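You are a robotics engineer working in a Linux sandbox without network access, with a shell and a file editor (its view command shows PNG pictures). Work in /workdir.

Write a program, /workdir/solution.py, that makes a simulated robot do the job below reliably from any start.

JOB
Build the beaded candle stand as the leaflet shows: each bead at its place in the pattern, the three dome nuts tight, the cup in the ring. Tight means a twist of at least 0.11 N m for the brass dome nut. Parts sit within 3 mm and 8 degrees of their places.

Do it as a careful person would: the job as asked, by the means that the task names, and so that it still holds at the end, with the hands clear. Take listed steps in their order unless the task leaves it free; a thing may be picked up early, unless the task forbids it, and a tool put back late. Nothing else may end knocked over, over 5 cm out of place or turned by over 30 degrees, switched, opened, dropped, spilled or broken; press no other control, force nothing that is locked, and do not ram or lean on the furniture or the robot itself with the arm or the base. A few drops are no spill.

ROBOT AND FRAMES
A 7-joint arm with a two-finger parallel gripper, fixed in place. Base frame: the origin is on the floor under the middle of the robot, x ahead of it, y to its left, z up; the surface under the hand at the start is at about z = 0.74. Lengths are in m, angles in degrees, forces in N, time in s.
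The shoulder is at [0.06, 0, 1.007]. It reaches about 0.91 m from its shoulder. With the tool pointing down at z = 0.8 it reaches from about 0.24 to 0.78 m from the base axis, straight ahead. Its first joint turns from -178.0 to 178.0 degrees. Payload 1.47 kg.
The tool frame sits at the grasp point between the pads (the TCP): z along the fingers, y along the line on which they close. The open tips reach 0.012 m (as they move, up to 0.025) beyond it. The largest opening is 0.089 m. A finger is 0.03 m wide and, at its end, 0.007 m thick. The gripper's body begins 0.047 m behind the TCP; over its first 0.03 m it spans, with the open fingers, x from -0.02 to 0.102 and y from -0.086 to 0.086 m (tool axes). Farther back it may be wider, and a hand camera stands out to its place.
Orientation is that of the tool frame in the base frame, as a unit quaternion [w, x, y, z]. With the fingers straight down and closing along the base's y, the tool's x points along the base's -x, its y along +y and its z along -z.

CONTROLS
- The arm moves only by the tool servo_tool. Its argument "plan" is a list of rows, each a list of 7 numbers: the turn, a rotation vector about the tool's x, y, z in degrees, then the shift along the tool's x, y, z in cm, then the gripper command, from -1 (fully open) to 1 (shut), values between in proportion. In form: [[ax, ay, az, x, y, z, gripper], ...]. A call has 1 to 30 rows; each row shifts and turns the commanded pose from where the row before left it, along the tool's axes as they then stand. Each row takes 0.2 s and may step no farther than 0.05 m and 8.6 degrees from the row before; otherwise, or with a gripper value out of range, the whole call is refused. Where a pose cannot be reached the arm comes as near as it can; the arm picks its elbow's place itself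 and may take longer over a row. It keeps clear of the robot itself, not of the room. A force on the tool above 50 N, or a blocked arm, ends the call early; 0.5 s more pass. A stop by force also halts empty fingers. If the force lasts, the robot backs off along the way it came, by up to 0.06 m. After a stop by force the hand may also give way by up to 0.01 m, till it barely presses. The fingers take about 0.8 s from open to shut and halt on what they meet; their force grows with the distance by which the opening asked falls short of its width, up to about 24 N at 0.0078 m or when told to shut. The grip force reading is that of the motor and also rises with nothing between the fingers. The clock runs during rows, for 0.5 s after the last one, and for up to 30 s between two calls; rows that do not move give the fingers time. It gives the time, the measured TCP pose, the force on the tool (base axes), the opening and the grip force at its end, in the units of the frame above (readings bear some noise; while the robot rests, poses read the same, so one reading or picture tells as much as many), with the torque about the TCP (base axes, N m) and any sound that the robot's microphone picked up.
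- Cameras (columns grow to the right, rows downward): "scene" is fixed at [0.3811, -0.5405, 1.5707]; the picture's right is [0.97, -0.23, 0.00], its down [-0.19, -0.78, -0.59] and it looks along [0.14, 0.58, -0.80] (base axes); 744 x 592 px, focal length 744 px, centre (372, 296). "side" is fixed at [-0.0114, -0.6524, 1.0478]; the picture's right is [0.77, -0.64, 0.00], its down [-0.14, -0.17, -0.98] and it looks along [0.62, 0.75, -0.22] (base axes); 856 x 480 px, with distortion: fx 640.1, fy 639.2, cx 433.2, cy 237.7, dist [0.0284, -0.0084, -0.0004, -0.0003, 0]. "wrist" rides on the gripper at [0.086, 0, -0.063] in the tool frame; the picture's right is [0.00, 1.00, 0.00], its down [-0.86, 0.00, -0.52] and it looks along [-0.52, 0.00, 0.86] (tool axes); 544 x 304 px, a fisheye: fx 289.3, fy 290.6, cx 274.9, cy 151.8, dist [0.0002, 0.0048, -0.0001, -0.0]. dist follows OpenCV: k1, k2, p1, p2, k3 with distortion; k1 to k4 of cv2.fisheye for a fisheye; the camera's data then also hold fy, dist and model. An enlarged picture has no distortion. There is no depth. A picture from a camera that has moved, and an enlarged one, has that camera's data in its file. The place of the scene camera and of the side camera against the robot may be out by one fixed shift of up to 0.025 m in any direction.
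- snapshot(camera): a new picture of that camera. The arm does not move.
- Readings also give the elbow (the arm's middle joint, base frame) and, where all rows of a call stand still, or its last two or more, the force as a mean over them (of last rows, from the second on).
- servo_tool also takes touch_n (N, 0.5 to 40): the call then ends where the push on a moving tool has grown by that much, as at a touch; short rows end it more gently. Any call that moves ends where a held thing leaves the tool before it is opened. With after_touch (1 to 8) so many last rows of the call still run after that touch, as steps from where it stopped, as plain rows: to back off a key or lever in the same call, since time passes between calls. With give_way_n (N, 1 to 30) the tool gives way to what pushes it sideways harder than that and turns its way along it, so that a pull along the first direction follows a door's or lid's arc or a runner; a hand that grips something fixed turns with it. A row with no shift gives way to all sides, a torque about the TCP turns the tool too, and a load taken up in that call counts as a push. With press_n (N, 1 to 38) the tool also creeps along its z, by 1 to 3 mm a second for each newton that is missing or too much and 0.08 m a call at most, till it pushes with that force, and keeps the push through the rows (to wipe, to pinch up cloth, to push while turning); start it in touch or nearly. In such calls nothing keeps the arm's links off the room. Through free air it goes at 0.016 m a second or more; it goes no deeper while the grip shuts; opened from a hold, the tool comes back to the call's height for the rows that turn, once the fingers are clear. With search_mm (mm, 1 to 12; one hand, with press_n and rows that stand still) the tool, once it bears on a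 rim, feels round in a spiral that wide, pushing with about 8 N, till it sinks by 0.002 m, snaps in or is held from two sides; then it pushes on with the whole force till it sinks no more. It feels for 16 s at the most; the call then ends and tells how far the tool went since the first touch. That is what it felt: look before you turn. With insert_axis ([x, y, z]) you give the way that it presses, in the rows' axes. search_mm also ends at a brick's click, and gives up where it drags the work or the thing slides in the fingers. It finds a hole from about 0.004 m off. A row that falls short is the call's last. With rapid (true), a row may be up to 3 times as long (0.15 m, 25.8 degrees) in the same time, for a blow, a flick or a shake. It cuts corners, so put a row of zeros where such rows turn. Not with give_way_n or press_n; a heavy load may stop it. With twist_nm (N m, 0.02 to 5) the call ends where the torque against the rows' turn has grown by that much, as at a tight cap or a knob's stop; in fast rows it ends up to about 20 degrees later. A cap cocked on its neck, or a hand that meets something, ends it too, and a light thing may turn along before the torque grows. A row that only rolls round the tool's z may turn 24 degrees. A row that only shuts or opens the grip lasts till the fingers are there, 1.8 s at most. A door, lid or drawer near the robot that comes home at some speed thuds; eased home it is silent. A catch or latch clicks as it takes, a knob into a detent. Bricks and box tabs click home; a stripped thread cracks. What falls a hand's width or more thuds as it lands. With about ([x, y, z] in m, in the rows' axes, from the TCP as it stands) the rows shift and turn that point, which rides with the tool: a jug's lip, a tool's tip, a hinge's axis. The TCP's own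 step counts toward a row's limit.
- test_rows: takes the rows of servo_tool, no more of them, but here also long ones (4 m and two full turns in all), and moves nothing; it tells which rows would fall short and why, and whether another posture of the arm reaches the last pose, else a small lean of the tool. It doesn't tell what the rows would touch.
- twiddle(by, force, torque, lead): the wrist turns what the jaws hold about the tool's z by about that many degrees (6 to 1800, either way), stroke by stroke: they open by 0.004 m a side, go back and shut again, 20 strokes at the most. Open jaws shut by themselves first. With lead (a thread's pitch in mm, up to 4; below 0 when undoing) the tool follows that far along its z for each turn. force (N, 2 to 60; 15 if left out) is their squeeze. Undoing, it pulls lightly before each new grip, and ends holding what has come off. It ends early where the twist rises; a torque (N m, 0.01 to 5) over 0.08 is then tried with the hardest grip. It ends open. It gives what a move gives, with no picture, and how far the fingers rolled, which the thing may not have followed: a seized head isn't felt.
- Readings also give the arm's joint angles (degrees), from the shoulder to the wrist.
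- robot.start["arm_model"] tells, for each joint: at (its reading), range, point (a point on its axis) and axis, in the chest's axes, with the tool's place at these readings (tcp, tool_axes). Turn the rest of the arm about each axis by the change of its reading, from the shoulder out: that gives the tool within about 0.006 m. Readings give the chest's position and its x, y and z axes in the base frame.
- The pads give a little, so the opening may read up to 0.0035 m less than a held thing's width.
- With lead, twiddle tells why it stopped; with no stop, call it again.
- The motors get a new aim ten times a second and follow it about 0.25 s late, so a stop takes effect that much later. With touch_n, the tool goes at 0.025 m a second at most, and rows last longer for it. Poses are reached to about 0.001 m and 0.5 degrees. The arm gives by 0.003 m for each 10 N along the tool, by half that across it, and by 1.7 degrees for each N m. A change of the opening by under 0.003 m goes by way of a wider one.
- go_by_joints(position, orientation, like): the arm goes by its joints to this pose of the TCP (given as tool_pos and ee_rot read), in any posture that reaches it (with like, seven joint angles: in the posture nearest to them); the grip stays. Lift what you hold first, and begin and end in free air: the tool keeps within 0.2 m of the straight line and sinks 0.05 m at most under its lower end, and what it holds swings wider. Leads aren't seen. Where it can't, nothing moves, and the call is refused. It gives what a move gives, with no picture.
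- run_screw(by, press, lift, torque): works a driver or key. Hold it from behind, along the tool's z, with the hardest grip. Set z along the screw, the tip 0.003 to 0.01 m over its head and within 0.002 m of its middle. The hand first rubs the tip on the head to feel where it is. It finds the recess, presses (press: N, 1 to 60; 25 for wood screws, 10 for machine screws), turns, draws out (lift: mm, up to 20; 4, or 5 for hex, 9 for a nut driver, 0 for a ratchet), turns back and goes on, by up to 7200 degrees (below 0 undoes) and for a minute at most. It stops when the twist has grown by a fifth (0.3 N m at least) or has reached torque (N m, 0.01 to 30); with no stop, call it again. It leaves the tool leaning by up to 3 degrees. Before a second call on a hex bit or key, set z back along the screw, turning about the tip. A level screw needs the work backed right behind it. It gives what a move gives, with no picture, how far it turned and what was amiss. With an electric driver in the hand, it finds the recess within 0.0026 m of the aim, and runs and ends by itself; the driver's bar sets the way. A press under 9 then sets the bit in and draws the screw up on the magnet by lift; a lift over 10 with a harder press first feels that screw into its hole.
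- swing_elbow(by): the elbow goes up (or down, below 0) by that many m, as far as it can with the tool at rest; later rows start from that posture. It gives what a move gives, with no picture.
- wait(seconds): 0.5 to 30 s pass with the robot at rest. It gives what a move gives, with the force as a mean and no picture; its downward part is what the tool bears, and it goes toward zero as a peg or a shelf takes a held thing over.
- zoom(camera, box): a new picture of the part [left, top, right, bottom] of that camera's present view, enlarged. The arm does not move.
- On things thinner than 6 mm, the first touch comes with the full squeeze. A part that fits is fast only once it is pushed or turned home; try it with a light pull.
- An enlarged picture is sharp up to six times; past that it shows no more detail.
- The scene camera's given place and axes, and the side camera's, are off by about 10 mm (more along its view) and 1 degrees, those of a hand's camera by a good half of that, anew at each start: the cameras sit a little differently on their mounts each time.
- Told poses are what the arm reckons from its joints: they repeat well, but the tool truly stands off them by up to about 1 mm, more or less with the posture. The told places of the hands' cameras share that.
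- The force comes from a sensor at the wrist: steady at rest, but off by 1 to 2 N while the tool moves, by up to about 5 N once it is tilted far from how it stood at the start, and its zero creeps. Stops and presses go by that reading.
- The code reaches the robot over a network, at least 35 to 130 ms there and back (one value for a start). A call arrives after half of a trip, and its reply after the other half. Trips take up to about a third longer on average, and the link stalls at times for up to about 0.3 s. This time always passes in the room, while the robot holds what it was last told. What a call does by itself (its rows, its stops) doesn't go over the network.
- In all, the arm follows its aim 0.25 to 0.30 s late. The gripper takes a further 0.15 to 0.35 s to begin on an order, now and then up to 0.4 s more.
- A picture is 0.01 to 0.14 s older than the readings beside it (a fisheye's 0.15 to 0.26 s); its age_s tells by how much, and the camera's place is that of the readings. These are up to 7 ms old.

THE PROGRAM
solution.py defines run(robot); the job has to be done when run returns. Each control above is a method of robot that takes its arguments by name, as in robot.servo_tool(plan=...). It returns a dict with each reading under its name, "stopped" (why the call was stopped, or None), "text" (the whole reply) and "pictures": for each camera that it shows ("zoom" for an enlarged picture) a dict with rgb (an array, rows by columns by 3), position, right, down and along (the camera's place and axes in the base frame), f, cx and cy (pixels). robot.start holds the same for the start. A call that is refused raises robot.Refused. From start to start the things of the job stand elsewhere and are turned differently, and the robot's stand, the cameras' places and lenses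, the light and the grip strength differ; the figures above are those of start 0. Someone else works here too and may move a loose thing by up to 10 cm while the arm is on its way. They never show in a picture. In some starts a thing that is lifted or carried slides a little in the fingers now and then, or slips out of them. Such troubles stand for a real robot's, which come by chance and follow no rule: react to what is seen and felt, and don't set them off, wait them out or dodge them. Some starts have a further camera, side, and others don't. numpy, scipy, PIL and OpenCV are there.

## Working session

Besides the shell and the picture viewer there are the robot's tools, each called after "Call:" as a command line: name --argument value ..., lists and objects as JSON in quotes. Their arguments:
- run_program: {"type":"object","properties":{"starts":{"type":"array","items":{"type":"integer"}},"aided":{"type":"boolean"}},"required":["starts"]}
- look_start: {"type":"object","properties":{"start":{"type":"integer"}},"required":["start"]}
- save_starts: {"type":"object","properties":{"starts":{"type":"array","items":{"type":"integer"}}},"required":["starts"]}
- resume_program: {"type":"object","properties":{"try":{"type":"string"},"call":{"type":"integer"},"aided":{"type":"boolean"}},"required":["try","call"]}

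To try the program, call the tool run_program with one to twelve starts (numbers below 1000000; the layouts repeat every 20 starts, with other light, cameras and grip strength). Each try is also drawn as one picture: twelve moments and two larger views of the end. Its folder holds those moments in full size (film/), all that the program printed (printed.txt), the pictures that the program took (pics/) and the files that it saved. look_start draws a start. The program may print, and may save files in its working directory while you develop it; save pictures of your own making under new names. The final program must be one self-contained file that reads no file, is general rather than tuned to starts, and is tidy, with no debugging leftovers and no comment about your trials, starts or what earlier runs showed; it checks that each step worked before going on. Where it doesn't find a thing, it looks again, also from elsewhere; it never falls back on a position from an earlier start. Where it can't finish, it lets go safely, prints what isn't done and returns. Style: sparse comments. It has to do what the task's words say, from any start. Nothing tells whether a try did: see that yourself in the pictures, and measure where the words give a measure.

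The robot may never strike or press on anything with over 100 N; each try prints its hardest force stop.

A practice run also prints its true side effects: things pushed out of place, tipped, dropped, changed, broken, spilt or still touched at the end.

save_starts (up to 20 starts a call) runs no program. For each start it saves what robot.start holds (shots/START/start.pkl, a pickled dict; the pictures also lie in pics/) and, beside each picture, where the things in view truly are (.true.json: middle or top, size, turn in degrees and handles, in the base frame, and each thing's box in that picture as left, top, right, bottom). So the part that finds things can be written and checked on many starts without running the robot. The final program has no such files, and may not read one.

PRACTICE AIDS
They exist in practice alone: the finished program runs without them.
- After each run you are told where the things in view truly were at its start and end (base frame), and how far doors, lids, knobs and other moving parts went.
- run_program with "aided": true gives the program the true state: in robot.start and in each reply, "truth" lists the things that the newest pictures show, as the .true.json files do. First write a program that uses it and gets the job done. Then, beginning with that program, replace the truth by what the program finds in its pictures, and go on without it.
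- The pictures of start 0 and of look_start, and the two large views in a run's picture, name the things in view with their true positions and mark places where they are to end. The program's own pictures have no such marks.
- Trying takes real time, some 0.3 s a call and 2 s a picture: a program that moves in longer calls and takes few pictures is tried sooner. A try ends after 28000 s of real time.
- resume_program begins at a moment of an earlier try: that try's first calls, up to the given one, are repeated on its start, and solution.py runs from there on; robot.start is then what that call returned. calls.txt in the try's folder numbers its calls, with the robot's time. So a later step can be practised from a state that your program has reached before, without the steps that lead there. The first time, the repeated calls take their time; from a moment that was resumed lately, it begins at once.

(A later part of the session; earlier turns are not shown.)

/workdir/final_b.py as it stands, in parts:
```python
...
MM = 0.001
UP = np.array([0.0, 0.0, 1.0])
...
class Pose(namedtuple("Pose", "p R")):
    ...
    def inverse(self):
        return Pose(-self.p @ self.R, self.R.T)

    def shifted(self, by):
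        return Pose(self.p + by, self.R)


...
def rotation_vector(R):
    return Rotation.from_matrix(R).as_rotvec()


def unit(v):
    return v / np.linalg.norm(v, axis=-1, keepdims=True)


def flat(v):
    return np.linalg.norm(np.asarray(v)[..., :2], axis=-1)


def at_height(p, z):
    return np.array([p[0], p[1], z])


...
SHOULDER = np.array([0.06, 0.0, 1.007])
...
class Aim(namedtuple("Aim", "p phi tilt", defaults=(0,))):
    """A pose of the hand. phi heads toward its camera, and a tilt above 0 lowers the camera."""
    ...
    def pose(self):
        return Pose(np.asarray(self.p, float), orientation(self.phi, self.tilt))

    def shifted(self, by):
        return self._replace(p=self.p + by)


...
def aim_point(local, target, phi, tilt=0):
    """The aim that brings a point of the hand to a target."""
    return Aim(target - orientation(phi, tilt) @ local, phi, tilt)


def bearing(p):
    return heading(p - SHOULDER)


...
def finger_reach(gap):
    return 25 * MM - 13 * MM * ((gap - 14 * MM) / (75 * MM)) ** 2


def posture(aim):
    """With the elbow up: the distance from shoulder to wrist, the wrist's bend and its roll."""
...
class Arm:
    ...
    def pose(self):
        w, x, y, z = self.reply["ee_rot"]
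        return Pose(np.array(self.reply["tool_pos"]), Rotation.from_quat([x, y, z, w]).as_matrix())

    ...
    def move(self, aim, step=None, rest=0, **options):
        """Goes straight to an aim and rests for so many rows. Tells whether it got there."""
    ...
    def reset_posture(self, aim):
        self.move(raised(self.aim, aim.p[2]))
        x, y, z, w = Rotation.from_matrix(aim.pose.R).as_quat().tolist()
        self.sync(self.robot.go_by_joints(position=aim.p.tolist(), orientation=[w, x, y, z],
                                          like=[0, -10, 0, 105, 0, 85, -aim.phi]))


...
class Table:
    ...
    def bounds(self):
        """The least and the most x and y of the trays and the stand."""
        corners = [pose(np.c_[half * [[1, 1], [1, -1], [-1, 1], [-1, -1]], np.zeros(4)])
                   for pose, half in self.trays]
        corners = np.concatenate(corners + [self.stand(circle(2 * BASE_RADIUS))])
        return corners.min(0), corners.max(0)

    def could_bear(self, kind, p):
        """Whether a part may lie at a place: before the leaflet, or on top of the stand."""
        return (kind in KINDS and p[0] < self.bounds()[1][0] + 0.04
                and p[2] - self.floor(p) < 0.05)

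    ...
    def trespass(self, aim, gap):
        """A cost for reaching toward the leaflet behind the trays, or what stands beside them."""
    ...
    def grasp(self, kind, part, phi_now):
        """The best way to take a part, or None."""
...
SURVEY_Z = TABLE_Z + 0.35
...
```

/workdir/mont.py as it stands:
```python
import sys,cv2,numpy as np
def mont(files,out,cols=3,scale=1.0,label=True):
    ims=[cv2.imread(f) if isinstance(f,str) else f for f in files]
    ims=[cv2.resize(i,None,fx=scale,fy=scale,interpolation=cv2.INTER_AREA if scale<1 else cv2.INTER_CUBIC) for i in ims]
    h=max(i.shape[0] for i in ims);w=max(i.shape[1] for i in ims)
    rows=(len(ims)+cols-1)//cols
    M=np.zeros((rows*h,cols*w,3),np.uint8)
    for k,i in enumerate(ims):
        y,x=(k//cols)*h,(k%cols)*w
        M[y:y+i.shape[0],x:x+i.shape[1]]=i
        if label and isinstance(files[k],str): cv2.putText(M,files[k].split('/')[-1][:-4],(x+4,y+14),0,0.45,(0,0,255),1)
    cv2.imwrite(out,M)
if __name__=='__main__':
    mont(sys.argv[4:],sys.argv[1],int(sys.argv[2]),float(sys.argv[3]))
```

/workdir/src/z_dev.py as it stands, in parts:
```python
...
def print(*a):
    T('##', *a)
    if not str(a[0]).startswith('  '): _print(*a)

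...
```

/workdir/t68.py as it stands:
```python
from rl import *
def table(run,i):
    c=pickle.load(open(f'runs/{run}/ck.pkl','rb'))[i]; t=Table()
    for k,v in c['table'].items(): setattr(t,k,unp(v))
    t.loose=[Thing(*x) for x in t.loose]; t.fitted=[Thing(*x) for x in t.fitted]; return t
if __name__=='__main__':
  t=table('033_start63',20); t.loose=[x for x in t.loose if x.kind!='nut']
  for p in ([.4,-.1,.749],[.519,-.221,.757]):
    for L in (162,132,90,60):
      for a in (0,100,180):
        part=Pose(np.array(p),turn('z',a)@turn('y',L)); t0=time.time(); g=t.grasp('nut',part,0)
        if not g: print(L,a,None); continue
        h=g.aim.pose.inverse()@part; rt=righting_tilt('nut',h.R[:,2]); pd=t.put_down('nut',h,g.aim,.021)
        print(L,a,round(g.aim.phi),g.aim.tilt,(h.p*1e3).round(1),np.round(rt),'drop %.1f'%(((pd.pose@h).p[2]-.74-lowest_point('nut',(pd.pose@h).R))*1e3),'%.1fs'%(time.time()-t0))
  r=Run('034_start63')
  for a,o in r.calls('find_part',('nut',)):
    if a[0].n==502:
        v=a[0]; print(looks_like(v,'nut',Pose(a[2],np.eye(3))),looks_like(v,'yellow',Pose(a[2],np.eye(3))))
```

```bash
cd /workdir && cat src/e_job.py
```

```text
# ---------------------------------------------------------------- the job

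SURVEY_Z = TABLE_Z + 0.35
# Rounds of looks, counted from the middle of the work: how far ahead, and how far to either side.
SURVEYS = ((-0.06, (0, 0.235)), (-0.17, (-0.1, 0.12, 0.33)), (0.01, (-0.05, 0.15, 0.34)))
HOME = Aim(np.array([0.55, 0.0, TRAVEL_Z + 0.06]), 0)
LOOK_HEIGHT, LOOK_GAP = 55 * MM, 50 * MM
PAD_CREEP, NUT_GAP = 0.8 * MM, 20.6 * MM
HOVER = 17 * MM
PALM = 41 * MM
TOUCH_N = 4.0
PLAY = 2.5 * MM
ROD_NAMES = ("front right", "front left", "back")
RING_PLACE = (RING_SEAT + KINDS["ring"].half) * UP
CUP_PLACE = (RING_TOP - CUP_FOOT + KINDS["cup"].half) * UP
PITCH, TIGHT = 0.8, 0.145
SEARCH = [turn("z", angle) @ [radius * MM, 0, 0]
          for radius in (0.9, 1.8) for angle in (180, 0, 120, 300, 60, 240)]


class Job:
    def __init__(self, robot):
        self.robot = robot
        self.arm = Arm(robot)
        self.eye = Eye(robot, self.arm)
        self.table = Table()
        self.kind = self.held = None
        self.retrying = False
        self.lookout = np.array([0.61, 0.0, SURVEY_Z])

    # ---- looking

    def overviews(self, round_=0):
        ahead, stops = SURVEYS[round_]
        for side in (1, -1) if self.arm.aim.phi > 0 else (-1, 1):
            for aside in stops:
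                self.arm.travel(drawn_in(Aim(self.lookout + [ahead, -aside * side, 0], 90 * side)))
                yield self.eye.wide()

    def balance_colours(self, view):
        view.adjust(self.eye.mount, np.ones(3))
        chart = Map(view)
        gain = TABLE_COLOUR / np.median(chart.rgb[chart.valid & (Map.GRID[..., 0] < 0.48)], 0)
        self.eye.gain = gain / gain[1]
        view.adjust(self.eye.mount, self.eye.gain)

    def first_sight_of_stand(self):
        for view in self.overviews():
            self.balance_colours(view)
            for kind, p in Map(view).things():
                if kind == "base":
                    close = self.eye.look(p + 0.04 * UP, 0.12)
                    pose = find_bare_stand(close, at_height(p, TABLE_Z))
                    if pose:
                        return close, pose
        raise Failure("the base is not in sight")

    def calibrate(self):
        """Finds the stand and, by looking at it from all round, how the hand camera sits."""
        self.arm.reset_posture(Aim(np.array([0.5, 0.0, SURVEY_Z]), 90))
        self.eye.mount = self.eye.told
        sights = [self.first_sight_of_stand()]
        middle = sights[0][1].p
        for phi, side in ((130, 0.03), (45, -0.03), (-45, 0.03), (-130, -0.03)):
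            self.arm.travel(aim_point([0, side, 0], at_height(middle, TRAVEL_Z), phi))
            view = self.eye.wide()
            pose = find_bare_stand(view, middle)
            if pose:
                sights.append((view, pose))
        if len(sights) < 4:
            raise Failure("the rods could not be made out")
        mount, stand, error = solve_mount(*zip(*sights), self.eye.told)
        if error > 1.5 * MM:
            raise Failure("the views of the stand disagree")
        self.eye.mount, self.table.stand = mount, stand
        self.lookout = at_height(stand.p, SURVEY_Z)

    def locate_stand(self):
        """Measures again where the stand is, for it slides at a light push."""
        table, phi = self.table, 90 if self.arm.aim.phi > 0 else -90
        for phi, from_afar in ((phi, False), (phi, True), (-phi, True)):
            pose = table.stand
            if from_afar:
                self.arm.travel(drawn_in(aim_point([-0.1, 0, 0], at_height(pose.p, SURVEY_Z), phi)))
                pose = find_stand(self.eye.wide(), table.fitted, pose, 0.12) or pose
            self.arm.travel(aim_point([-0.02, 0, 0], at_height(pose.p, TRAVEL_Z + 0.02), phi))
            pose = find_stand(self.eye.wide(), table.fitted, pose, 12 * MM)
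            if pose:
                table.stand = pose
                return
        raise Failure("the stand could not be made out")

    def seen_at(self, kind, place, play=PLAY):
        """The pose of a part at a place of the stand, within some play in height, or None."""
        phi_now = self.arm.aim.phi
        sides = sorted(headings(self.table.stand.p, 60, phi_now), key=lambda a: abs(a - phi_now))
        for count, phi in enumerate(sides[:4]):
            if count == 1:
                self.locate_stand()
            due = self.table.stand @ Pose(place, np.eye(3))
            z = max(TRAVEL_Z, due.p[2] + 1.6 * KINDS[kind].radius)
            self.arm.travel(aim_point([-0.02, 0, 0], at_height(due.p, z), phi))
            pose = find_fitted(self.eye.look(due.p, 1.3 * KINDS[kind].radius + 0.015), kind, due)
            if pose and flat(pose.p - due.p) < 3 * MM and abs(pose.p[2] - due.p[2]) < play:
                return pose
        return None

    def identify(self, view, kind, near):
        """The kind and pose of a part that rests near a place, or None."""
        lift = 10 * MM if kind == "ring" else 0
        near = view.along_ray(near, self.table.floor(near) + KINDS[kind].half + lift)
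        for name in {"yellow": ("yellow", "nut"), "nut": ("nut", "yellow")}.get(kind, (kind,)):
            pose = find_part(view, name, near)
            if pose and name == "ring":
                return name, pose
            if pose:
                rest = view.along_ray(pose.p, self.table.floor(pose.p) + lowest_point(name, pose.R))
                if np.linalg.norm(rest - pose.p) < 0.07 * np.linalg.norm(rest - view.camera.p):
                    return name, Pose(rest, pose.R)
        return None

    def scan(self, chart, zoom):
        """Notes the loose parts on a map that are not known yet."""
        table = self.table
        view = close = chart.view
        for kind, p in chart.things():
            known = [table.stand(t.p) for t in table.fitted] + [t.p for t in table.loose]
            if (not table.could_bear(kind, p)
                    or any(flat(view.along_ray(p, q[2]) - q) < 12 * MM for q in known)):
                continue
            margin = KINDS[kind].radius + 12 * MM
            in_sight = close.contains(close.project(p), margin * close.scale(p))
            if zoom and (close is view or not in_sight):
                close = self.eye.look(p, margin + 0.04)
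            part = self.identify(close, kind, p)
            if part:
                table.note(part[0], part[1].p)

    def survey(self, round_=0):
        self.arm.rise()
        self.arm.opening = WIDEST_GAP
        self.table.loose = []
        if not self.table.trays:
            self.table.trays = find_trays([Map(view) for view in self.overviews()])
        for view in self.overviews(round_):
            self.scan(Map(view), zoom=True)
            if len(self.table.fitted) >= np.size(PATTERN):
                self.scan(Map(view, TABLE_Z + ROD_TOP + 5 * MM), zoom=True)

    def choose(self, kind):
        """The place of the handiest part of a kind and a way to take it; looks round if need be."""
        table = self.table
        for round_ in range(len(SURVEYS) + 1):
            places = [t.p for t in table.loose if t.kind == kind]
            for place in sorted(places, key=lambda p: flat(p - SHOULDER) + 3 * table.remoteness(p)):
                grasp = table.grasp(kind, Pose(place, np.eye(3)), self.arm.aim.phi)
                if grasp:
                    return place, grasp
            if round_ < len(SURVEYS):
                self.survey(round_)
        raise Failure(f"no {kind} part is in sight that the hand can get at")

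    # ---- taking parts

    def look_closely(self, kind, place, grasp):
        """Goes over a part and gives its pose, or None if it is no longer there."""
        self.arm.rise()
        self.arm.opening = max(grasp.width + 2 * JAW_SLACK, LOOK_GAP)
        self.arm.travel(self.over(grasp.aim, kind))
        view = self.eye.look(place, KINDS[kind].radius + 0.04)
        part = self.identify(view, kind, place)
        self.table.forget(place)
        if part:
            self.table.note(part[0], part[1].p)
        self.scan(Map(view), zoom=False)
        return part[1] if part and part[0] == kind else None

    def over(self, aim, kind):
        """An aim above a grasp from which the part is seen between the fingers."""
        obstacles = self.table.obstacles(aim.p)
        aim = drawn_in(aim.shifted((2 if kind == "ring" else 1) * LOOK_HEIGHT * UP))
        while clearance(aim, self.arm.opening, obstacles) < 8 * MM:
            aim = drawn_in(aim.shifted(5 * MM * UP))
        return aim

    def pick(self, kind):
        """One try at lifting a part; tells whether the hand has it."""
        part = self.look_closely(kind, *self.choose(kind))
        grasp = part and self.table.grasp(kind, part, self.arm.aim.phi)
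        if not grasp:
            return False
        aim, width = grasp
        arm, above = self.arm, self.over(aim, kind)
        arm.opening = width + 2 * JAW_SLACK
        if abs(aim.phi - arm.aim.phi) + abs(aim.tilt - arm.aim.tilt) > 20:
            arm.travel(above)
        else:
            arm.go(above, rest=1)
        if arm.move(aim, rest=1, touch_n=TOUCH_N):
            self.kind, self.held = kind, arm.pose.inverse() @ part
            arm.grip(0)
            if -4.5 * MM < arm.gap - width < 1.5 * MM:
                self.table.forget(part.p)
                if kind != "ring":
                    self.held.p[1] = 0
                if kind == "nut":
                    self.held.p[2] -= PAD_CREEP
                arm.go(above, step=20 * MM)
                return True
            self.release()
        self.table.failed_grasps.append(aim)
        self.table.forget(part.p)
        arm.go(above, step=20 * MM)
        return False

    def holding(self):
        return self.kind is not None and self.arm.gap > 6 * MM

    def well_held(self):
        """Whether the part is upright in the hand, and a nut also square on the wrist's axis."""
        square = abs(self.held.p[0]) < 2 * MM and abs(self.arm.gap - NUT_GAP) < 0.8 * MM
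        return lean(-self.held.R) < UPRIGHT and (self.kind != "nut" or square)

    def check_hold(self):
        if not self.holding():
            raise Failure("the part slipped out of the fingers")

    def carry(self, aim):
        self.arm.travel(aim)
        self.check_hold()

    def insert(self, aim, depth, enough):
        """From over an aim, feels the way down by a depth, and to the sides where it meets a rim."""
        arm = self.arm
        arm.go(aim.shifted(4 * MM * UP), step=4 * MM, rest=1)
        centre, deepest, rim = aim, -np.inf, 0
        for offset in SEARCH:
            for force in (TOUCH_N, 1.5 * TOUCH_N):
                goal = arm.aim._replace(p=at_height(arm.aim.p, aim.p[2] - depth))
                arm.move(goal, step=min(4 * MM, depth / 6), touch_n=force)
                self.check_hold()
                reached = aim.p[2] - arm.pose.p[2]
                if reached > min(depth - 4 * MM, 2 * enough):
                    break
            rim = min(rim, reached)
            if reached - rim > enough:
                return
            if reached > deepest + 0.5 * MM:
                centre, deepest = aim._replace(p=arm.pose.p), reached
            arm.move(centre.shifted(aim.pose.R @ offset + 3.5 * MM * UP), step=MM, rest=1)
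        raise Failure(f"the {self.kind} part did not go in")

    def release(self):
        self.arm.grip(min(self.arm.gap + 2 * JAW_SLACK + MM, WIDEST_GAP))
        self.kind = self.held = None

    def put_down(self):
        """Sets what the hand holds on a free spot of the table."""
        aim = self.table.put_down(self.kind, self.held, self.arm.aim, self.arm.gap)
        if not aim:
            raise Failure("there is no free spot on the table")
        self.carry(aim.shifted(25 * MM * UP))
        self.arm.move(aim, step=3 * MM, touch_n=TOUCH_N)
        self.table.note(self.kind, (self.arm.pose @ self.held).p)
        self.release()
        self.arm.go(self.arm.aim.shifted(30 * MM * UP), step=10 * MM)

    def fetch(self, kind):
        """Gets a part upright into the upright hand, by way of the table where need be."""
        for _ in range(8):
            if self.pick(kind):
                if (self.arm.aim.tilt == 0 or lean(-self.held.R) < 4) and self.well_held():
                    return
                self.put_down()
        raise Failure(f"the {kind} part could not be taken")

    # ---- building

    def on_rod(self, rod, height):
        return self.table.stand(RODS[rod] + height * UP)

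    def rod_headings(self, rod):
        """Headings from which no other rod is behind this one, the clearest background first."""
        tip = self.on_rod(rod, ROD_TOP)

        def clutter(phi):
            behind = tip - turn("z", phi) @ [0.11, 0, 0]
            room = [flat(t.p - behind) - KINDS[t.kind].radius for t in self.table.loose]
            return abs(phi) / 6000 - min(room + [0.05])

        return sorted(headings(tip, 60, heading(self.table.stand.R[:, 0])), key=clutter)

    def gauge(self, view):
        """Measures how the held part sits in the fingers. Tells whether it was made out."""
        gap = self.arm.gap if self.kind == "ring" else 2 * KINDS[self.kind].radius
        held = find_held(view, self.kind, self.held, gap)
        if held:
            self.held = held
            if not self.well_held():
                raise Failure("the part has shifted in the fingers")
        return bool(held)

    def underside_to(self, target, phi):
        tilt = righting_tilt(self.kind, self.held.R[:, 2])[0]
        underside = self.held(-KINDS[self.kind].half * UP)
        return aim_point(underside, target, phi, tilt if abs(tilt) > 3 else 0)

    def line_up(self, rod, covered):
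        """Brings the held part over a rod. Gives the aim at which it is level with the tip."""
        for count in range(4):
            if count == 1:
                self.locate_stand()
            phi = self.rod_headings(rod)[max(count - 1, 0)]
            tip = self.on_rod(rod, ROD_TOP)
            self.carry(self.underside_to(tip + HOVER * UP, phi))
            view = self.eye.look(tip + 12 * MM * UP, 30 * MM)
            tip = find_tip(view, tip, ROD_TOP - covered)
            if self.gauge(view) and tip is not None:
                return self.underside_to(tip, phi)
        raise Failure("the part and the rod's tip could not be made out")

    def thread_bead(self, kind, rod, covered):
        self.fetch(kind)
        aim = self.line_up(rod, covered)
        depth = min(ROD_TOP - covered - MM, self.held.p[2] + BEAD_HEIGHT / 2 + PALM)
        self.insert(aim, depth, 7 * MM)
        self.release()

    def ring_over_rods(self, height):
        ring = self.arm.aim.pose @ self.held
        swing = wrap(heading(self.table.stand.R[:, 0]) - heading(ring.R[:, 0]), 120)
        return self.underside_to(self.table.stand(height * UP), self.arm.aim.phi + swing)

    def set_ring(self):
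        self.locate_stand()
        self.fetch("ring")
        self.carry(self.ring_over_rods(ROD_TOP + HOVER))
        if not self.gauge(self.eye.look((self.arm.pose @ self.held).p, 0.1)):
            raise Failure("the ring could not be made out in the hand")
        self.insert(self.ring_over_rods(ROD_TOP), ROD_TOP - RING_SEAT - MM, 7 * MM)
        self.release()

    def set_cup(self):
        self.locate_stand()
        ring = self.seen_at("ring", RING_PLACE)
        if not ring:
            raise Failure("the ring could not be made out")
        bore = at_height(ring.p, TABLE_Z + RING_TOP)
        self.fetch("cup")
        for phi in sorted(headings(bore, 60, heading(self.table.stand.R[:, 1])), key=abs)[:3]:
            self.carry(self.underside_to(bore + 30 * MM * UP, phi))
            if self.gauge(self.eye.look((self.arm.pose @ self.held).p, 0.05)):
                self.insert(self.underside_to(bore, phi), CUP_FOOT + MM, CUP_FOOT - 3 * MM)
                self.release()
                return
        raise Failure("the cup could not be made out in the hand")

    def fit(self, kind, place, mount):
        """Mounts a part, unless a try that broke off has left it there, and sees that it sits."""
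        play = 2 * PLAY if kind in BEADS else PLAY
        if not (self.retrying and self.seen_at(kind, place, play)):
            mount()
            if not self.seen_at(kind, place, play):
                raise Failure("the part is not at its place")
        self.table.fitted.append(Thing(kind, place))

    def twiddle(self, **options):
        reply = self.robot.twiddle(**options)
        self.arm.sync(reply)
        self.arm.opening = self.arm.gap
        self.kind = self.held = None
        return reply

    def fit_nut(self, rod):
        place = RODS[rod] + (RING_TOP + KINDS["nut"].half) * UP
        self.locate_stand()
        nut = self.retrying and self.seen_at("nut", place + PLAY * UP, 2 * PLAY)
        if nut:
            self.arm.opening = 2 * (KINDS["nut"].radius + JAW_SLACK)
            local = (finger_reach(2 * KINDS["nut"].radius) - KINDS["nut"].depth + MM) * UP
            aim = aim_point(local, nut.p, self.rod_headings(rod)[0])
            self.arm.travel(aim.shifted(25 * MM * UP))
            self.arm.go(aim, touch_n=TOUCH_N)
        else:
            self.fetch("nut")
            self.insert(self.line_up(rod, RING_TOP), 5.8 * MM, 1.8 * MM)
        for _ in range(4):
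            stopped = self.twiddle(by=1080, lead=PITCH, torque=TIGHT)["stopped"]
            if stopped:
                break
        if "torque asked for" not in (stopped or ""):
            raise Failure(f"the nut did not get tight ({stopped})")
        if not self.seen_at("nut", place):
            raise Failure("the nut is not down on the ring")
        self.table.fitted.append(Thing("nut", place))

    def steps(self):
        yield "finding the stand", self.calibrate
        yield "finding the parts", self.survey
        for level, colours in enumerate(PATTERN):
            covered = BASE_HEIGHT + level * BEAD_HEIGHT
            for rod, colour in enumerate(colours):
                place = RODS[rod] + (covered + BEAD_HEIGHT / 2) * UP
                thread = partial(self.thread_bead, colour, rod, covered)
                yield (f"{colour} bead on the {ROD_NAMES[rod]} rod",
                       partial(self.fit, colour, place, thread))
        yield "ring", partial(self.fit, "ring", RING_PLACE, self.set_ring)
        for rod, name in enumerate(ROD_NAMES):
            yield f"dome nut on the {name} rod", partial(self.fit_nut, rod)
        yield "cup", partial(self.fit, "cup", CUP_PLACE, self.set_cup)

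    def recover(self):
        """Gets the hand empty and over everything."""
        arm = self.arm
        if self.holding() and arm.aim.p[2] < TRAVEL_Z - 2 * MM:
            if not arm.move(raised(arm.aim), touch_n=1.5 * TOUCH_N):
                self.release()
        arm.rise()
        if arm.twisted():
            arm.reset_posture(HOME)
        if self.holding():
            self.put_down()
        elif self.kind:
            self.table.loose = []
            arm.grip(WIDEST_GAP)
        self.kind = self.held = None

    def attempt(self, name, step):
        for count in range(5):
            self.retrying = count > 0
            try:
                self.recover()
                step()
                return True
            except (Failure, self.robot.Refused) as trouble:
                print(f"{name}: {trouble}")
        return False

    def withdraw(self):
        self.arm.go(raised(self.arm.aim, SURVEY_Z))


def run(robot):
    job = Job(robot)
    steps = list(job.steps())
    while steps and job.attempt(*steps[0]):
        steps.pop(0)
    job.attempt("withdrawing", job.withdraw)
    print("Not done: " + "; ".join(name for name, _ in steps) if steps else "The stand is built.")
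```

```bash
cd /workdir && python3 - <<'E'
import glob,cv2,numpy as np
from mont import mont
ims=[]
for s in range(65,77):
    f=sorted(glob.glob(f'runs/036_start{s}/pics/*zoom*.png'))[-1]
    im=cv2.imread(f); im=cv2.resize(im,(380,int(380*im.shape[0]/im.shape[1])))
    cv2.putText(im,str(s),(5,20),0,.7,(0,0,255),2); ims.append(im)
mont(ims,'m036.png',4)
ims=[]
for s in range(65,77):
    f=sorted(glob.glob(f'runs/036_start{s}/film/*.png'))[-1]
    im=cv2.imread(f); print(s,f,im.shape)
    im=cv2.resize(im,(480,int(480*im.shape[0]/im.shape[1])),interpolation=cv2.INTER_AREA)
    cv2.putText(im,str(s),(5,20),0,.7,(0,0,255),2); ims.append(im)
mont(ims,'m036b.png',4)
E
```

```text
65 runs/036_start65/film/11_1129s.png (400, 640, 3)
66 runs/036_start66/film/11_977s.png (400, 640, 3)
67 runs/036_start67/film/11_1215s.png (400, 640, 3)
68 runs/036_start68/film/11_1161s.png (400, 640, 3)
69 runs/036_start69/film/11_1422s.png (400, 640, 3)
70 runs/036_start70/film/11_1339s.png (400, 640, 3)
71 runs/036_start71/film/11_1180s.png (400, 640, 3)
72 runs/036_start72/film/11_1106s.png (400, 640, 3)
73 runs/036_start73/film/11_1279s.png (400, 640, 3)
74 runs/036_start74/film/11_1222s.png (400, 640, 3)
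75 runs/036_start75/film/11_1188s.png (400, 640, 3)
76 runs/036_start76/film/11_1621s.png (400, 640, 3)
```

View /workdir/m036.png

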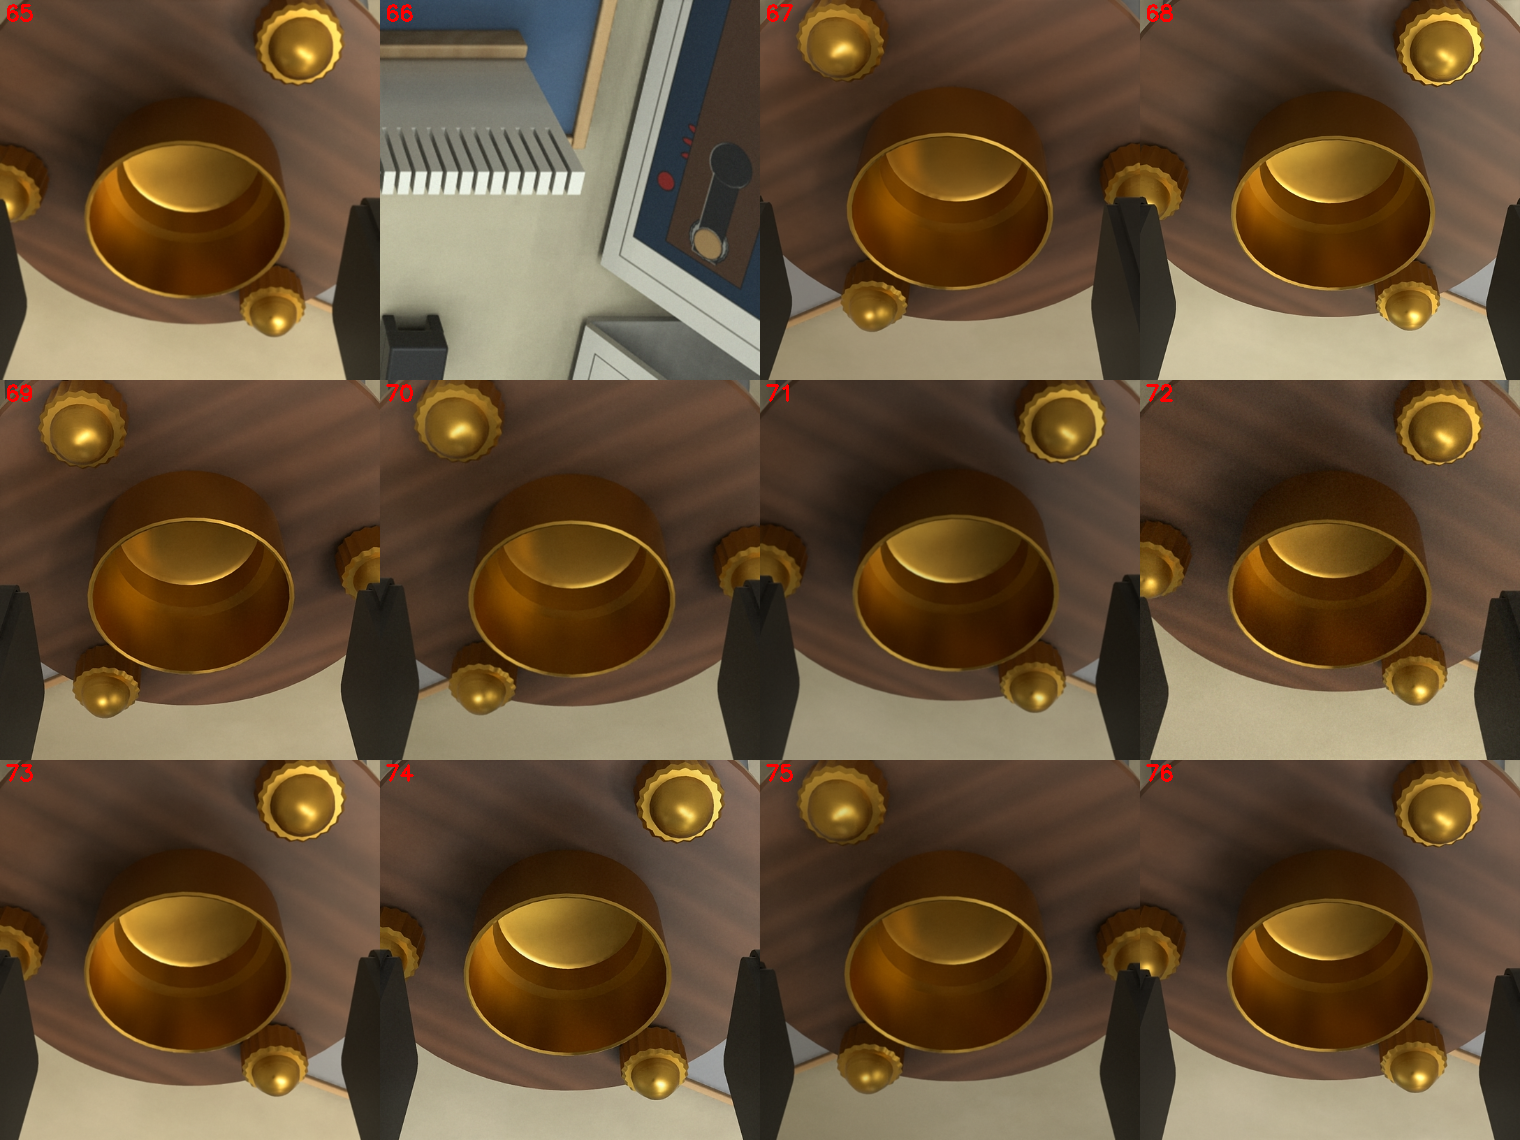

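View /workdir/m036b.png

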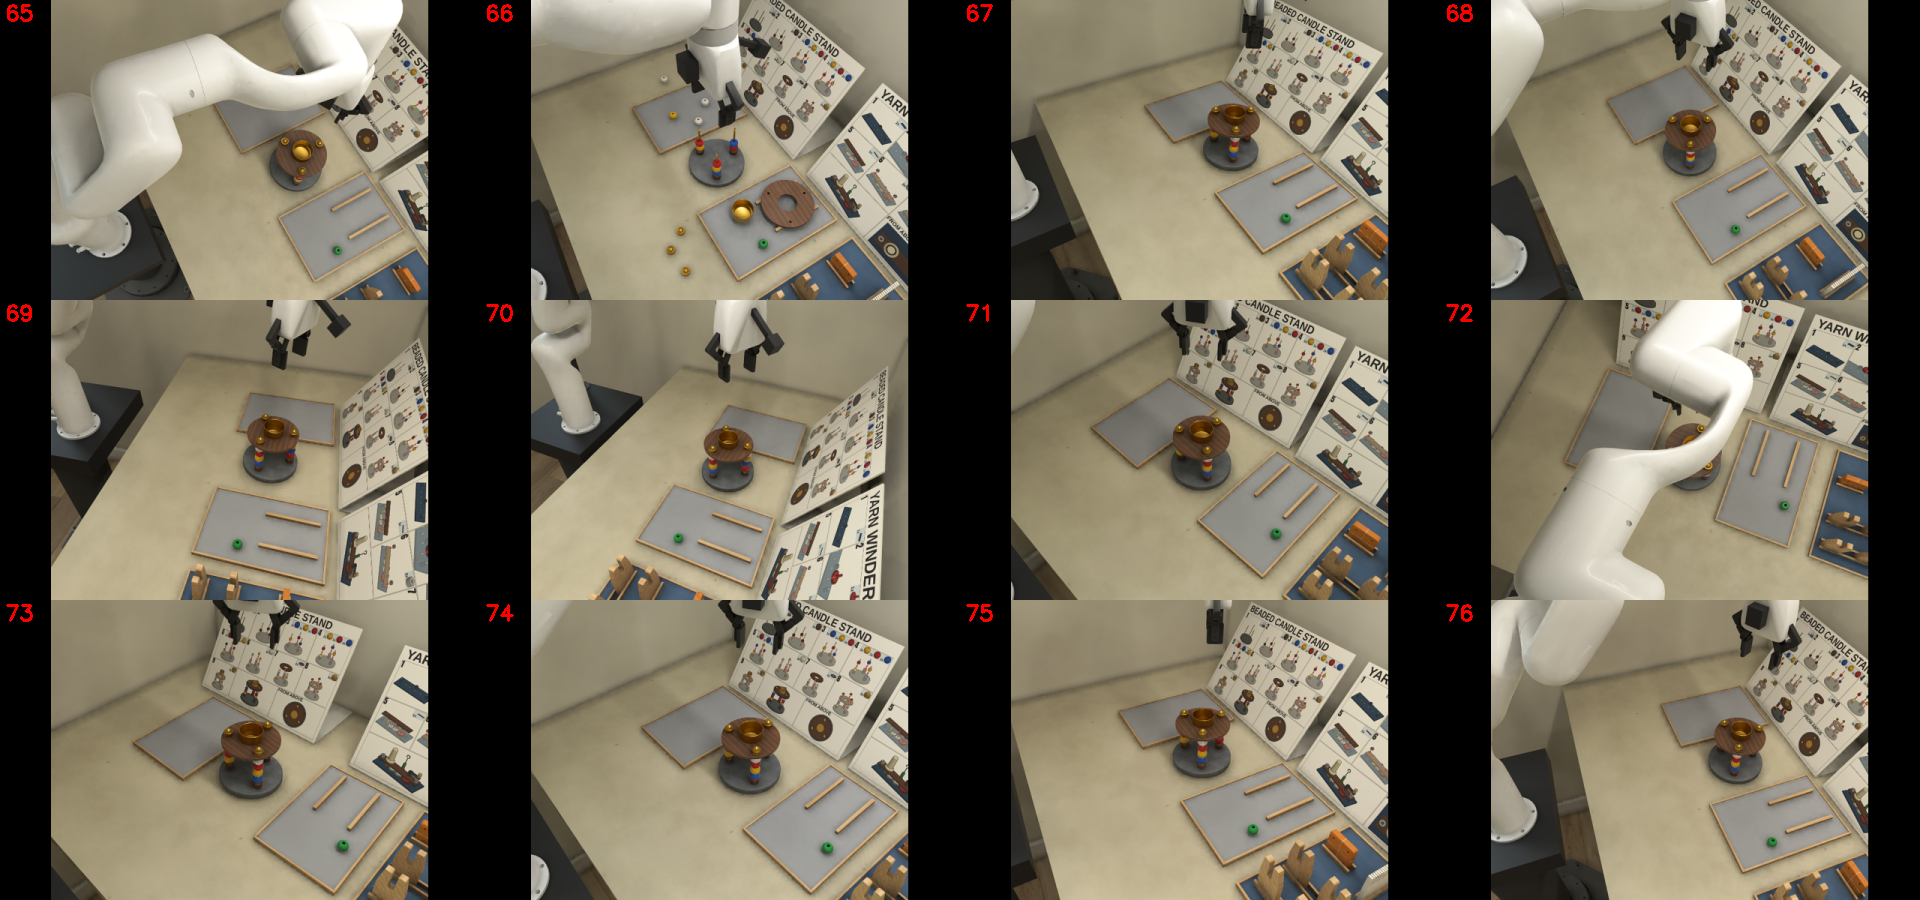

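```bash
cd /workdir && cat rl.py src/z_dev.py && head -30 runs/036_start66/calls.txt | cut -c1-200 && wc -l runs/036_start66/calls.txt && cat > t70.py <<'E'
from t68 import *
t=table('022_start46',12)
print(t.bounds(),t.stand.p)
for p in ([.714,.431,.749],[.77,.44,.749],[.79,.44,.749],[.804,.445,.749]):
    p=np.array(p); t.loose=[x for x in t.loose if flat(x.p-p)>.03]
    g=t.grasp('blue',Pose(p,np.eye(3)),0); print(p,flat(p-SHOULDER),t.could_bear('blue',p),g and (g.aim.phi,g.aim.tilt,posture(g.aim)))
for tilt in range(-30,-71,-5):
    s,c=np.sin(np.radians(tilt)),np.cos(np.radians(tilt))
    for shift in (-8,-11):
        d=(6.8-16*abs(s)+shift*s)/c
        a=aim_point([shift*MM,0,finger_reach(.023)-max(d,0)*MM],p,bearing(p),tilt)
        print(tilt,shift,round(d,1),np.round(posture(a),3),t.trespass(a,.032))
E
python3 t70.py
```

```text
# run-log helper
from off import *
def unp(x):
    if isinstance(x,tuple) and x[0]=='Pose': return Pose(x[1],x[2])
    return [unp(y) for y in x] if isinstance(x,list) else x
class Run:
    def __init__(s,name):
        s.d=glob.glob(f'/workdir/runs/{name}*')[0] if not glob.glob(f'/workdir/runs/{name}') else f'/workdir/runs/{name}'; s.L=pickle.load(open(s.d+'/log.pkl','rb'))
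        F=sorted(glob.glob(s.d+'/pics/*_zoom.png'),key=lambda f:int(f.split('/')[-1].split('_')[0]))
        V=[l for l in s.L if l[0]=='view']; F=F[-len(V):]
        if len(F)!=len(V): print('pic count mismatch',len(F),len(V))
        s.f={l[1][0][1]:f for l,f in zip(V,F)}; s.v={l[1][0][1]:l[1][0] for l in V}; s.truth={l[1][0][1]:l[2] for l in V}
    def view(s,x):
        if isinstance(x,int): x=s.v[x]
        f=s.f[x[1]]; j=json.load(open(f[:-3]+'json')); j['rgb']=cv2.imread(f)[:,:,::-1]
        v=View(j,unp(x[2]),unp(x[3]),x[4]); v.n=x[1]; return v
    def calls(s,name,kind=None):
        for l in s.L:
            if l[0]==name and (kind is None or l[1][1] in kind): yield [s.view(l[1][0])]+unp(l[1][1:]),unp(l[2])
def label(im,t):
    cv2.putText(im,str(t),(5,30),0,1,(0,0,0),5); cv2.putText(im,str(t),(5,30),0,1,(255,255,255),2); return im


# ---- DEV HOOKS
import pickle, traceback, sys
np.set_printoptions(suppress=True, linewidth=200, precision=4)
RESUME = None
STOP = 99
AFTER = None
_LOG = []
_trace = open('trace.txt', 'w')
_print = print
def T(*a):
    _print(*a, file=_trace); _trace.flush()
def print(*a):
    T('##', *a)
    if not str(a[0]).startswith('  '): _print(*a)

class Proxy:
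    def __init__(s, r, n=0):
        s._r = r; s.n = n; s.start = r.start; s.Refused = r.Refused; s.truth = None
    def __getattr__(s, name):
        f = getattr(s._r, name)
        def call(**kw):
            s.n += 1
            out = f(**kw)
            if out.get('truth'): s.truth = out['truth']
            if name in ('zoom', 'snapshot'): return out
            w, x, y, z = out['ee_rot']; R = Rotation.from_quat([x, y, z, w]).as_matrix()
            T(s.n, name, len(kw.get('plan', [])), {k: v for k, v in kw.items() if k != 'plan'} or '', 't', out['clock'], out['tool_pos'], 'phi %.1f tilt %.1f' % (heading(R[:, 0]), -np.degrees(np.arcsin(R[2, 0]))),
              'F', out['ft_force'], 'M', out['ft_torque'], 'gap', out['finger_gap'], out['finger_force'], 'j3,7', out['joint angles'][2], out['joint angles'][6], out['stopped'] or '',
              {k: v for k, v in out.items() if k not in ('stopped', 'clock', 'tool_pos', 'ee_rot', 'ft_force', 'ft_torque', 'finger_gap', 'finger_force', 'joint angles', 'elbow', 'chest position', 'chest axes', 'text', 'pictures', 'truth') and not k.startswith('joints allow')} or '')
            if 'sound' in out['text'] or 'heard' in out['text']: T('   TEXT', out['text'][-200:])
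            return out
        return call

def _plain(x):
    if isinstance(x, Pose): return ('Pose', x.p.copy(), x.R.copy())
    if isinstance(x, View): return ('View', x.n, _plain(x.hand), _plain(x.hand.inverse() @ x.camera), x.gain_)
    if isinstance(x, (list, tuple)): return [_plain(y) for y in x]
    return None if callable(x) else x
def _show(x):
    if isinstance(x, Pose): return f'{x.p} lean {lean(x.R):.1f} to {heading(x.R[:,2]):.0f} yaw {heading(x.R[:,0]):.1f}'
    if isinstance(x, View): return f'pic{x.n}'
    if isinstance(x, (list, tuple)): return '(' + ', '.join(_show(y) for y in x) + ')'
    return '' if callable(x) else str(x)
_last = [None]
_fs = fit_shape
def fit_shape(*a, **k):
    _last[0] = _fs(*a, **k); return _last[0]
_fp = fit_part
def fit_part(*a, **k):
    _last[0] = _fp(*a, **k)
    if sys._getframe(1).f_code.co_name == 'sits': T('   sits', _show(a[:3]), '->', _show(_last[0])); _LOG.append(('sits', _plain(a), _plain(_last[0])))
    return _last[0]
_cv = convincing
def convincing(view, kind, fit):
    _last[0] = fit; return _cv(view, kind, fit)
def _spy(name):
    f = globals()[name]
    def g(*a, **k):
        out = f(*a, **k)
        T('  ', name, _show(a[:3]) if name not in ('solve_mount', 'find_stand') else '', '->', _show(out), _last[0].support.round(2)); _LOG.append((name, _plain(a), _plain(out)))
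        return out
    globals()[name] = g
for _n in [n for n in list(globals()) if n.startswith('find_') and n not in ('find_edges', 'find_trays', 'find_bead', 'find_nut', 'find_cup', 'find_ring')] + ['solve_mount']: _spy(_n)
_adj = View.adjust
def _adjust(s, mount, gain): s.gain_ = np.array(gain); _adj(s, mount, gain)
View.adjust = _adjust
_z = Eye.zoom
def _zoom(s, *a):
    v = _z(s, *a); v.n = s.robot.n; _LOG.append(('view', [_plain(v)], s.robot.truth)); return v
Eye.zoom = _zoom

def _unplain(x):
    if isinstance(x, tuple) and x[0] == 'Pose': return Pose(x[1], x[2])
    return [_unplain(y) for y in x] if isinstance(x, list) else x

_att = Job.attempt
_CK = {}
def _attempt(s, name, step):
    i = [n for n, _ in s.steps()].index(name) if name in [n for n, _ in s.steps()] else 98
    if RESUME and i < RESUME[1]: return True
    if RESUME and i == RESUME[1]:
        c = pickle.load(open(f'/workdir/runs/{RESUME[0]}/ck.pkl', 'rb'))[i]
        for k, v in c['table'].items(): setattr(s.table, k, _unplain(v))
        s.table.loose = [Thing(*t) for t in s.table.loose]; s.table.fitted = [Thing(*t) for t in s.table.fitted]
        s.eye.told, s.eye.mount, s.eye.gain = _unplain(c['eye']); s.arm.opening = c['opening']; s.lookout = at_height(s.table.stand.p, SURVEY_Z)
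        for t in list(s.table.loose): s.table.note(*t)
    _CK[i] = dict(call=s.robot.n, table={k: _plain(v) for k, v in vars(s.table).items()}, eye=_plain([s.eye.told, s.eye.mount, s.eye.gain]), opening=s.arm.opening)
    pickle.dump(_CK, open('ck.pkl', 'wb'))
    if STOP <= i < 98: return True
    T('== step', i, name, 'call', s.robot.n)
    ok = _att(s, name, step)
    if i == 1: T('loose', sorted((t.kind, t.p.round(3).tolist()) for t in s.table.loose), _show(s.table.trays))
    return ok
Job.attempt = _attempt
_init = Job.__init__
_JOB = []
def _jinit(s, robot): _init(s, robot); _JOB.append(s)
Job.__init__ = _jinit

_run = run
def run(robot):
    n = pickle.load(open(f'/workdir/runs/{RESUME[0]}/ck.pkl', 'rb'))[RESUME[1]]['call'] if RESUME else 0
    px = Proxy(robot, n)
    try:
        _run(px)
        s = _JOB[0]
        _CK[len(list(s.steps()))] = dict(call=s.robot.n, table={k: _plain(v) for k, v in vars(s.table).items()}, eye=_plain([s.eye.told, s.eye.mount, s.eye.gain]), opening=s.arm.opening)
        pickle.dump(_CK, open('ck.pkl', 'wb'))
        if AFTER: AFTER(s)
    except Exception:
        print(traceback.format_exc()[-1500:])
    finally:
        pickle.dump(_LOG, open('log.pkl', 'wb')); _trace.close()

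DROPS = {}
_carry = Job.carry
def _dropcarry(s, aim):
    q = DROPS.get(s.kind)
    if q and sys._getframe(1).f_code.co_name != 'put_down' and (q[0] is not None or q.pop(0)):
        share = q.pop(0); a = s.arm; a.rise(); hi = raised(aim)
        share, tl = share if isinstance(share, tuple) else (share, 0)
        a.move(Aim(*(x + share * (y - x) for x, y in zip(a.aim, hi)))._replace(tilt=tl))
        T('DROP', s.kind, share, (a.pose @ s.held).p); _print('DROP', s.kind, share)
        a.grip(min(a.gap + 8 * MM, WIDEST_GAP)); a.grip(0)
        raise Failure('forced slip')
    _carry(s, aim)
Job.carry = _dropcarry
1 0.1 s snapshot
2 0.9 s servo_tool
3 4.6 s go_by_joints
4 5.8 s servo_tool
5 8.4 s go_by_joints
6 9.9 s servo_tool
7 10.0 s zoom
8 10.8 s zoom
9 13.1 s servo_tool
10 13.2 s zoom
11 14.0 s zoom
12 20.1 s servo_tool
13 20.3 s zoom
14 21.1 s zoom
15 27.8 s servo_tool
16 28.9 s servo_tool
17 29.0 s zoom
18 32.5 s servo_tool
19 32.7 s zoom
20 36.4 s servo_tool
21 36.5 s zoom
22 40.0 s servo_tool
23 40.1 s zoom
24 42.5 s servo_tool
25 42.6 s zoom
26 45.0 s servo_tool
27 45.1 s zoom
28 51.4 s servo_tool
29 51.5 s zoom
30 53.9 s servo_tool
794 runs/036_start66/calls.txt
(array([ 0.45720868, -0.208     ,  0.74      ]), array([0.77 , 0.378, 0.752])) [0.60720867 0.08034001 0.74      ]
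[0.714 0.431 0.749] 0.7832477258185943 True (-120, 25, (0.6213279596860198, 38.03118455908416, 138.50818485549328))
[0.77  0.44  0.749] 0.8352843827104635 True (50, -40, (0.6291247401694576, 22.136312920622387, -43.14124728619655))
[0.79  0.44  0.749] 0.8523496934944014 True None
[0.804 0.445 0.749] 0.8669261790948524 True None
-30 -8 3.2 [ 0.676 42.261  0.   ] 183.42617077461492
-30 -11 5.0 [ 0.68  42.287  0.   ] 195.5845245579387
-35 -8 2.7 [ 0.661 35.652  0.   ] 172.3734820133622
-35 -11 4.8 [ 0.665 35.689 -0.   ] 185.22755876012374
-40 -8 2.2 [ 0.649 27.072 -0.   ] 160.8819285423841
-40 -11 4.7 [ 0.652 28.914 -0.   ] 174.62714050643922
-45 -8 1.6 [ 0.638 12.35  -0.   ] 149.629203864161
-45 -11 4.6 [ 0.642 14.523  0.   ] 164.52008530485125
-50 -8 1.0 [ 0.631  2.321 -0.   ] 138.65601371730142
-50 -11 4.6 [0.635 4.089 0.   ] 155.0369194564337
-55 -8 0.4 [ 0.626  6.382 -0.   ] 127.37063949159979
-55 -11 4.7 [0.631 4.617 0.   ] 145.72816357599723
-60 -8 -0.3 [ 0.624 14.079  0.   ] 122.88086048753202
-60 -11 4.9 [ 0.63  12.185 -0.   ] 142.8744836582047
-65 -8 -1.1 [ 0.626 20.73  -0.   ] 125.55819309395413
-65 -11 5.4 [ 0.632 18.641  0.   ] 146.07789824055843
-70 -8 -2.1 [   0.646    5.348 -180.   ] 128.29287988685454
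-70 -11 6.1 [   0.653    0.217 -180.   ] 150.55945100496837
```

```bash
cd /workdir && cp -r src src_036 && cat src/[a-e]_*.py > solution.py && cat >> solution.py <<'E'

def run(robot):
    global STRETCH_LIMIT
    arm = Arm(robot)
    arm.reset_posture(Aim(np.array([0.5, 0.0, SURVEY_Z]), 90))
    arm.opening = 0.032
    STRETCH_LIMIT = 0.66
    p = np.array([.804, .445, .785]); b = bearing(p); d = unit(at_height(p - SHOULDER, 0))
    for tilt in (-40, -45, -50, -55):
        for st in (.60, .63, .636, .640, .643, .646, .62):
            a = aim_point([-.011, 0, .02], p - .12 * d, b, tilt)
            while posture(a)[0] < st: a = a.shifted(.0005 * d)
            if st == .60: arm.move(a.shifted(.06 * UP)) if tilt == -40 else 0
            ok = arm.move(a, step=.01, rest=1)
            e = a.pose.inverse() @ arm.pose
            print(tilt, st, 'r %.3f' % flat(a.pose([-.011, 0, .02]) - SHOULDER), ok, (e.p * 1e3).round(1), np.degrees(rotation_vector(e.R)).round(1), arm.reply['joint angles'], arm.reply['stopped'] or '', arm.reply['clock'])
E
```

```text
(no output)
```

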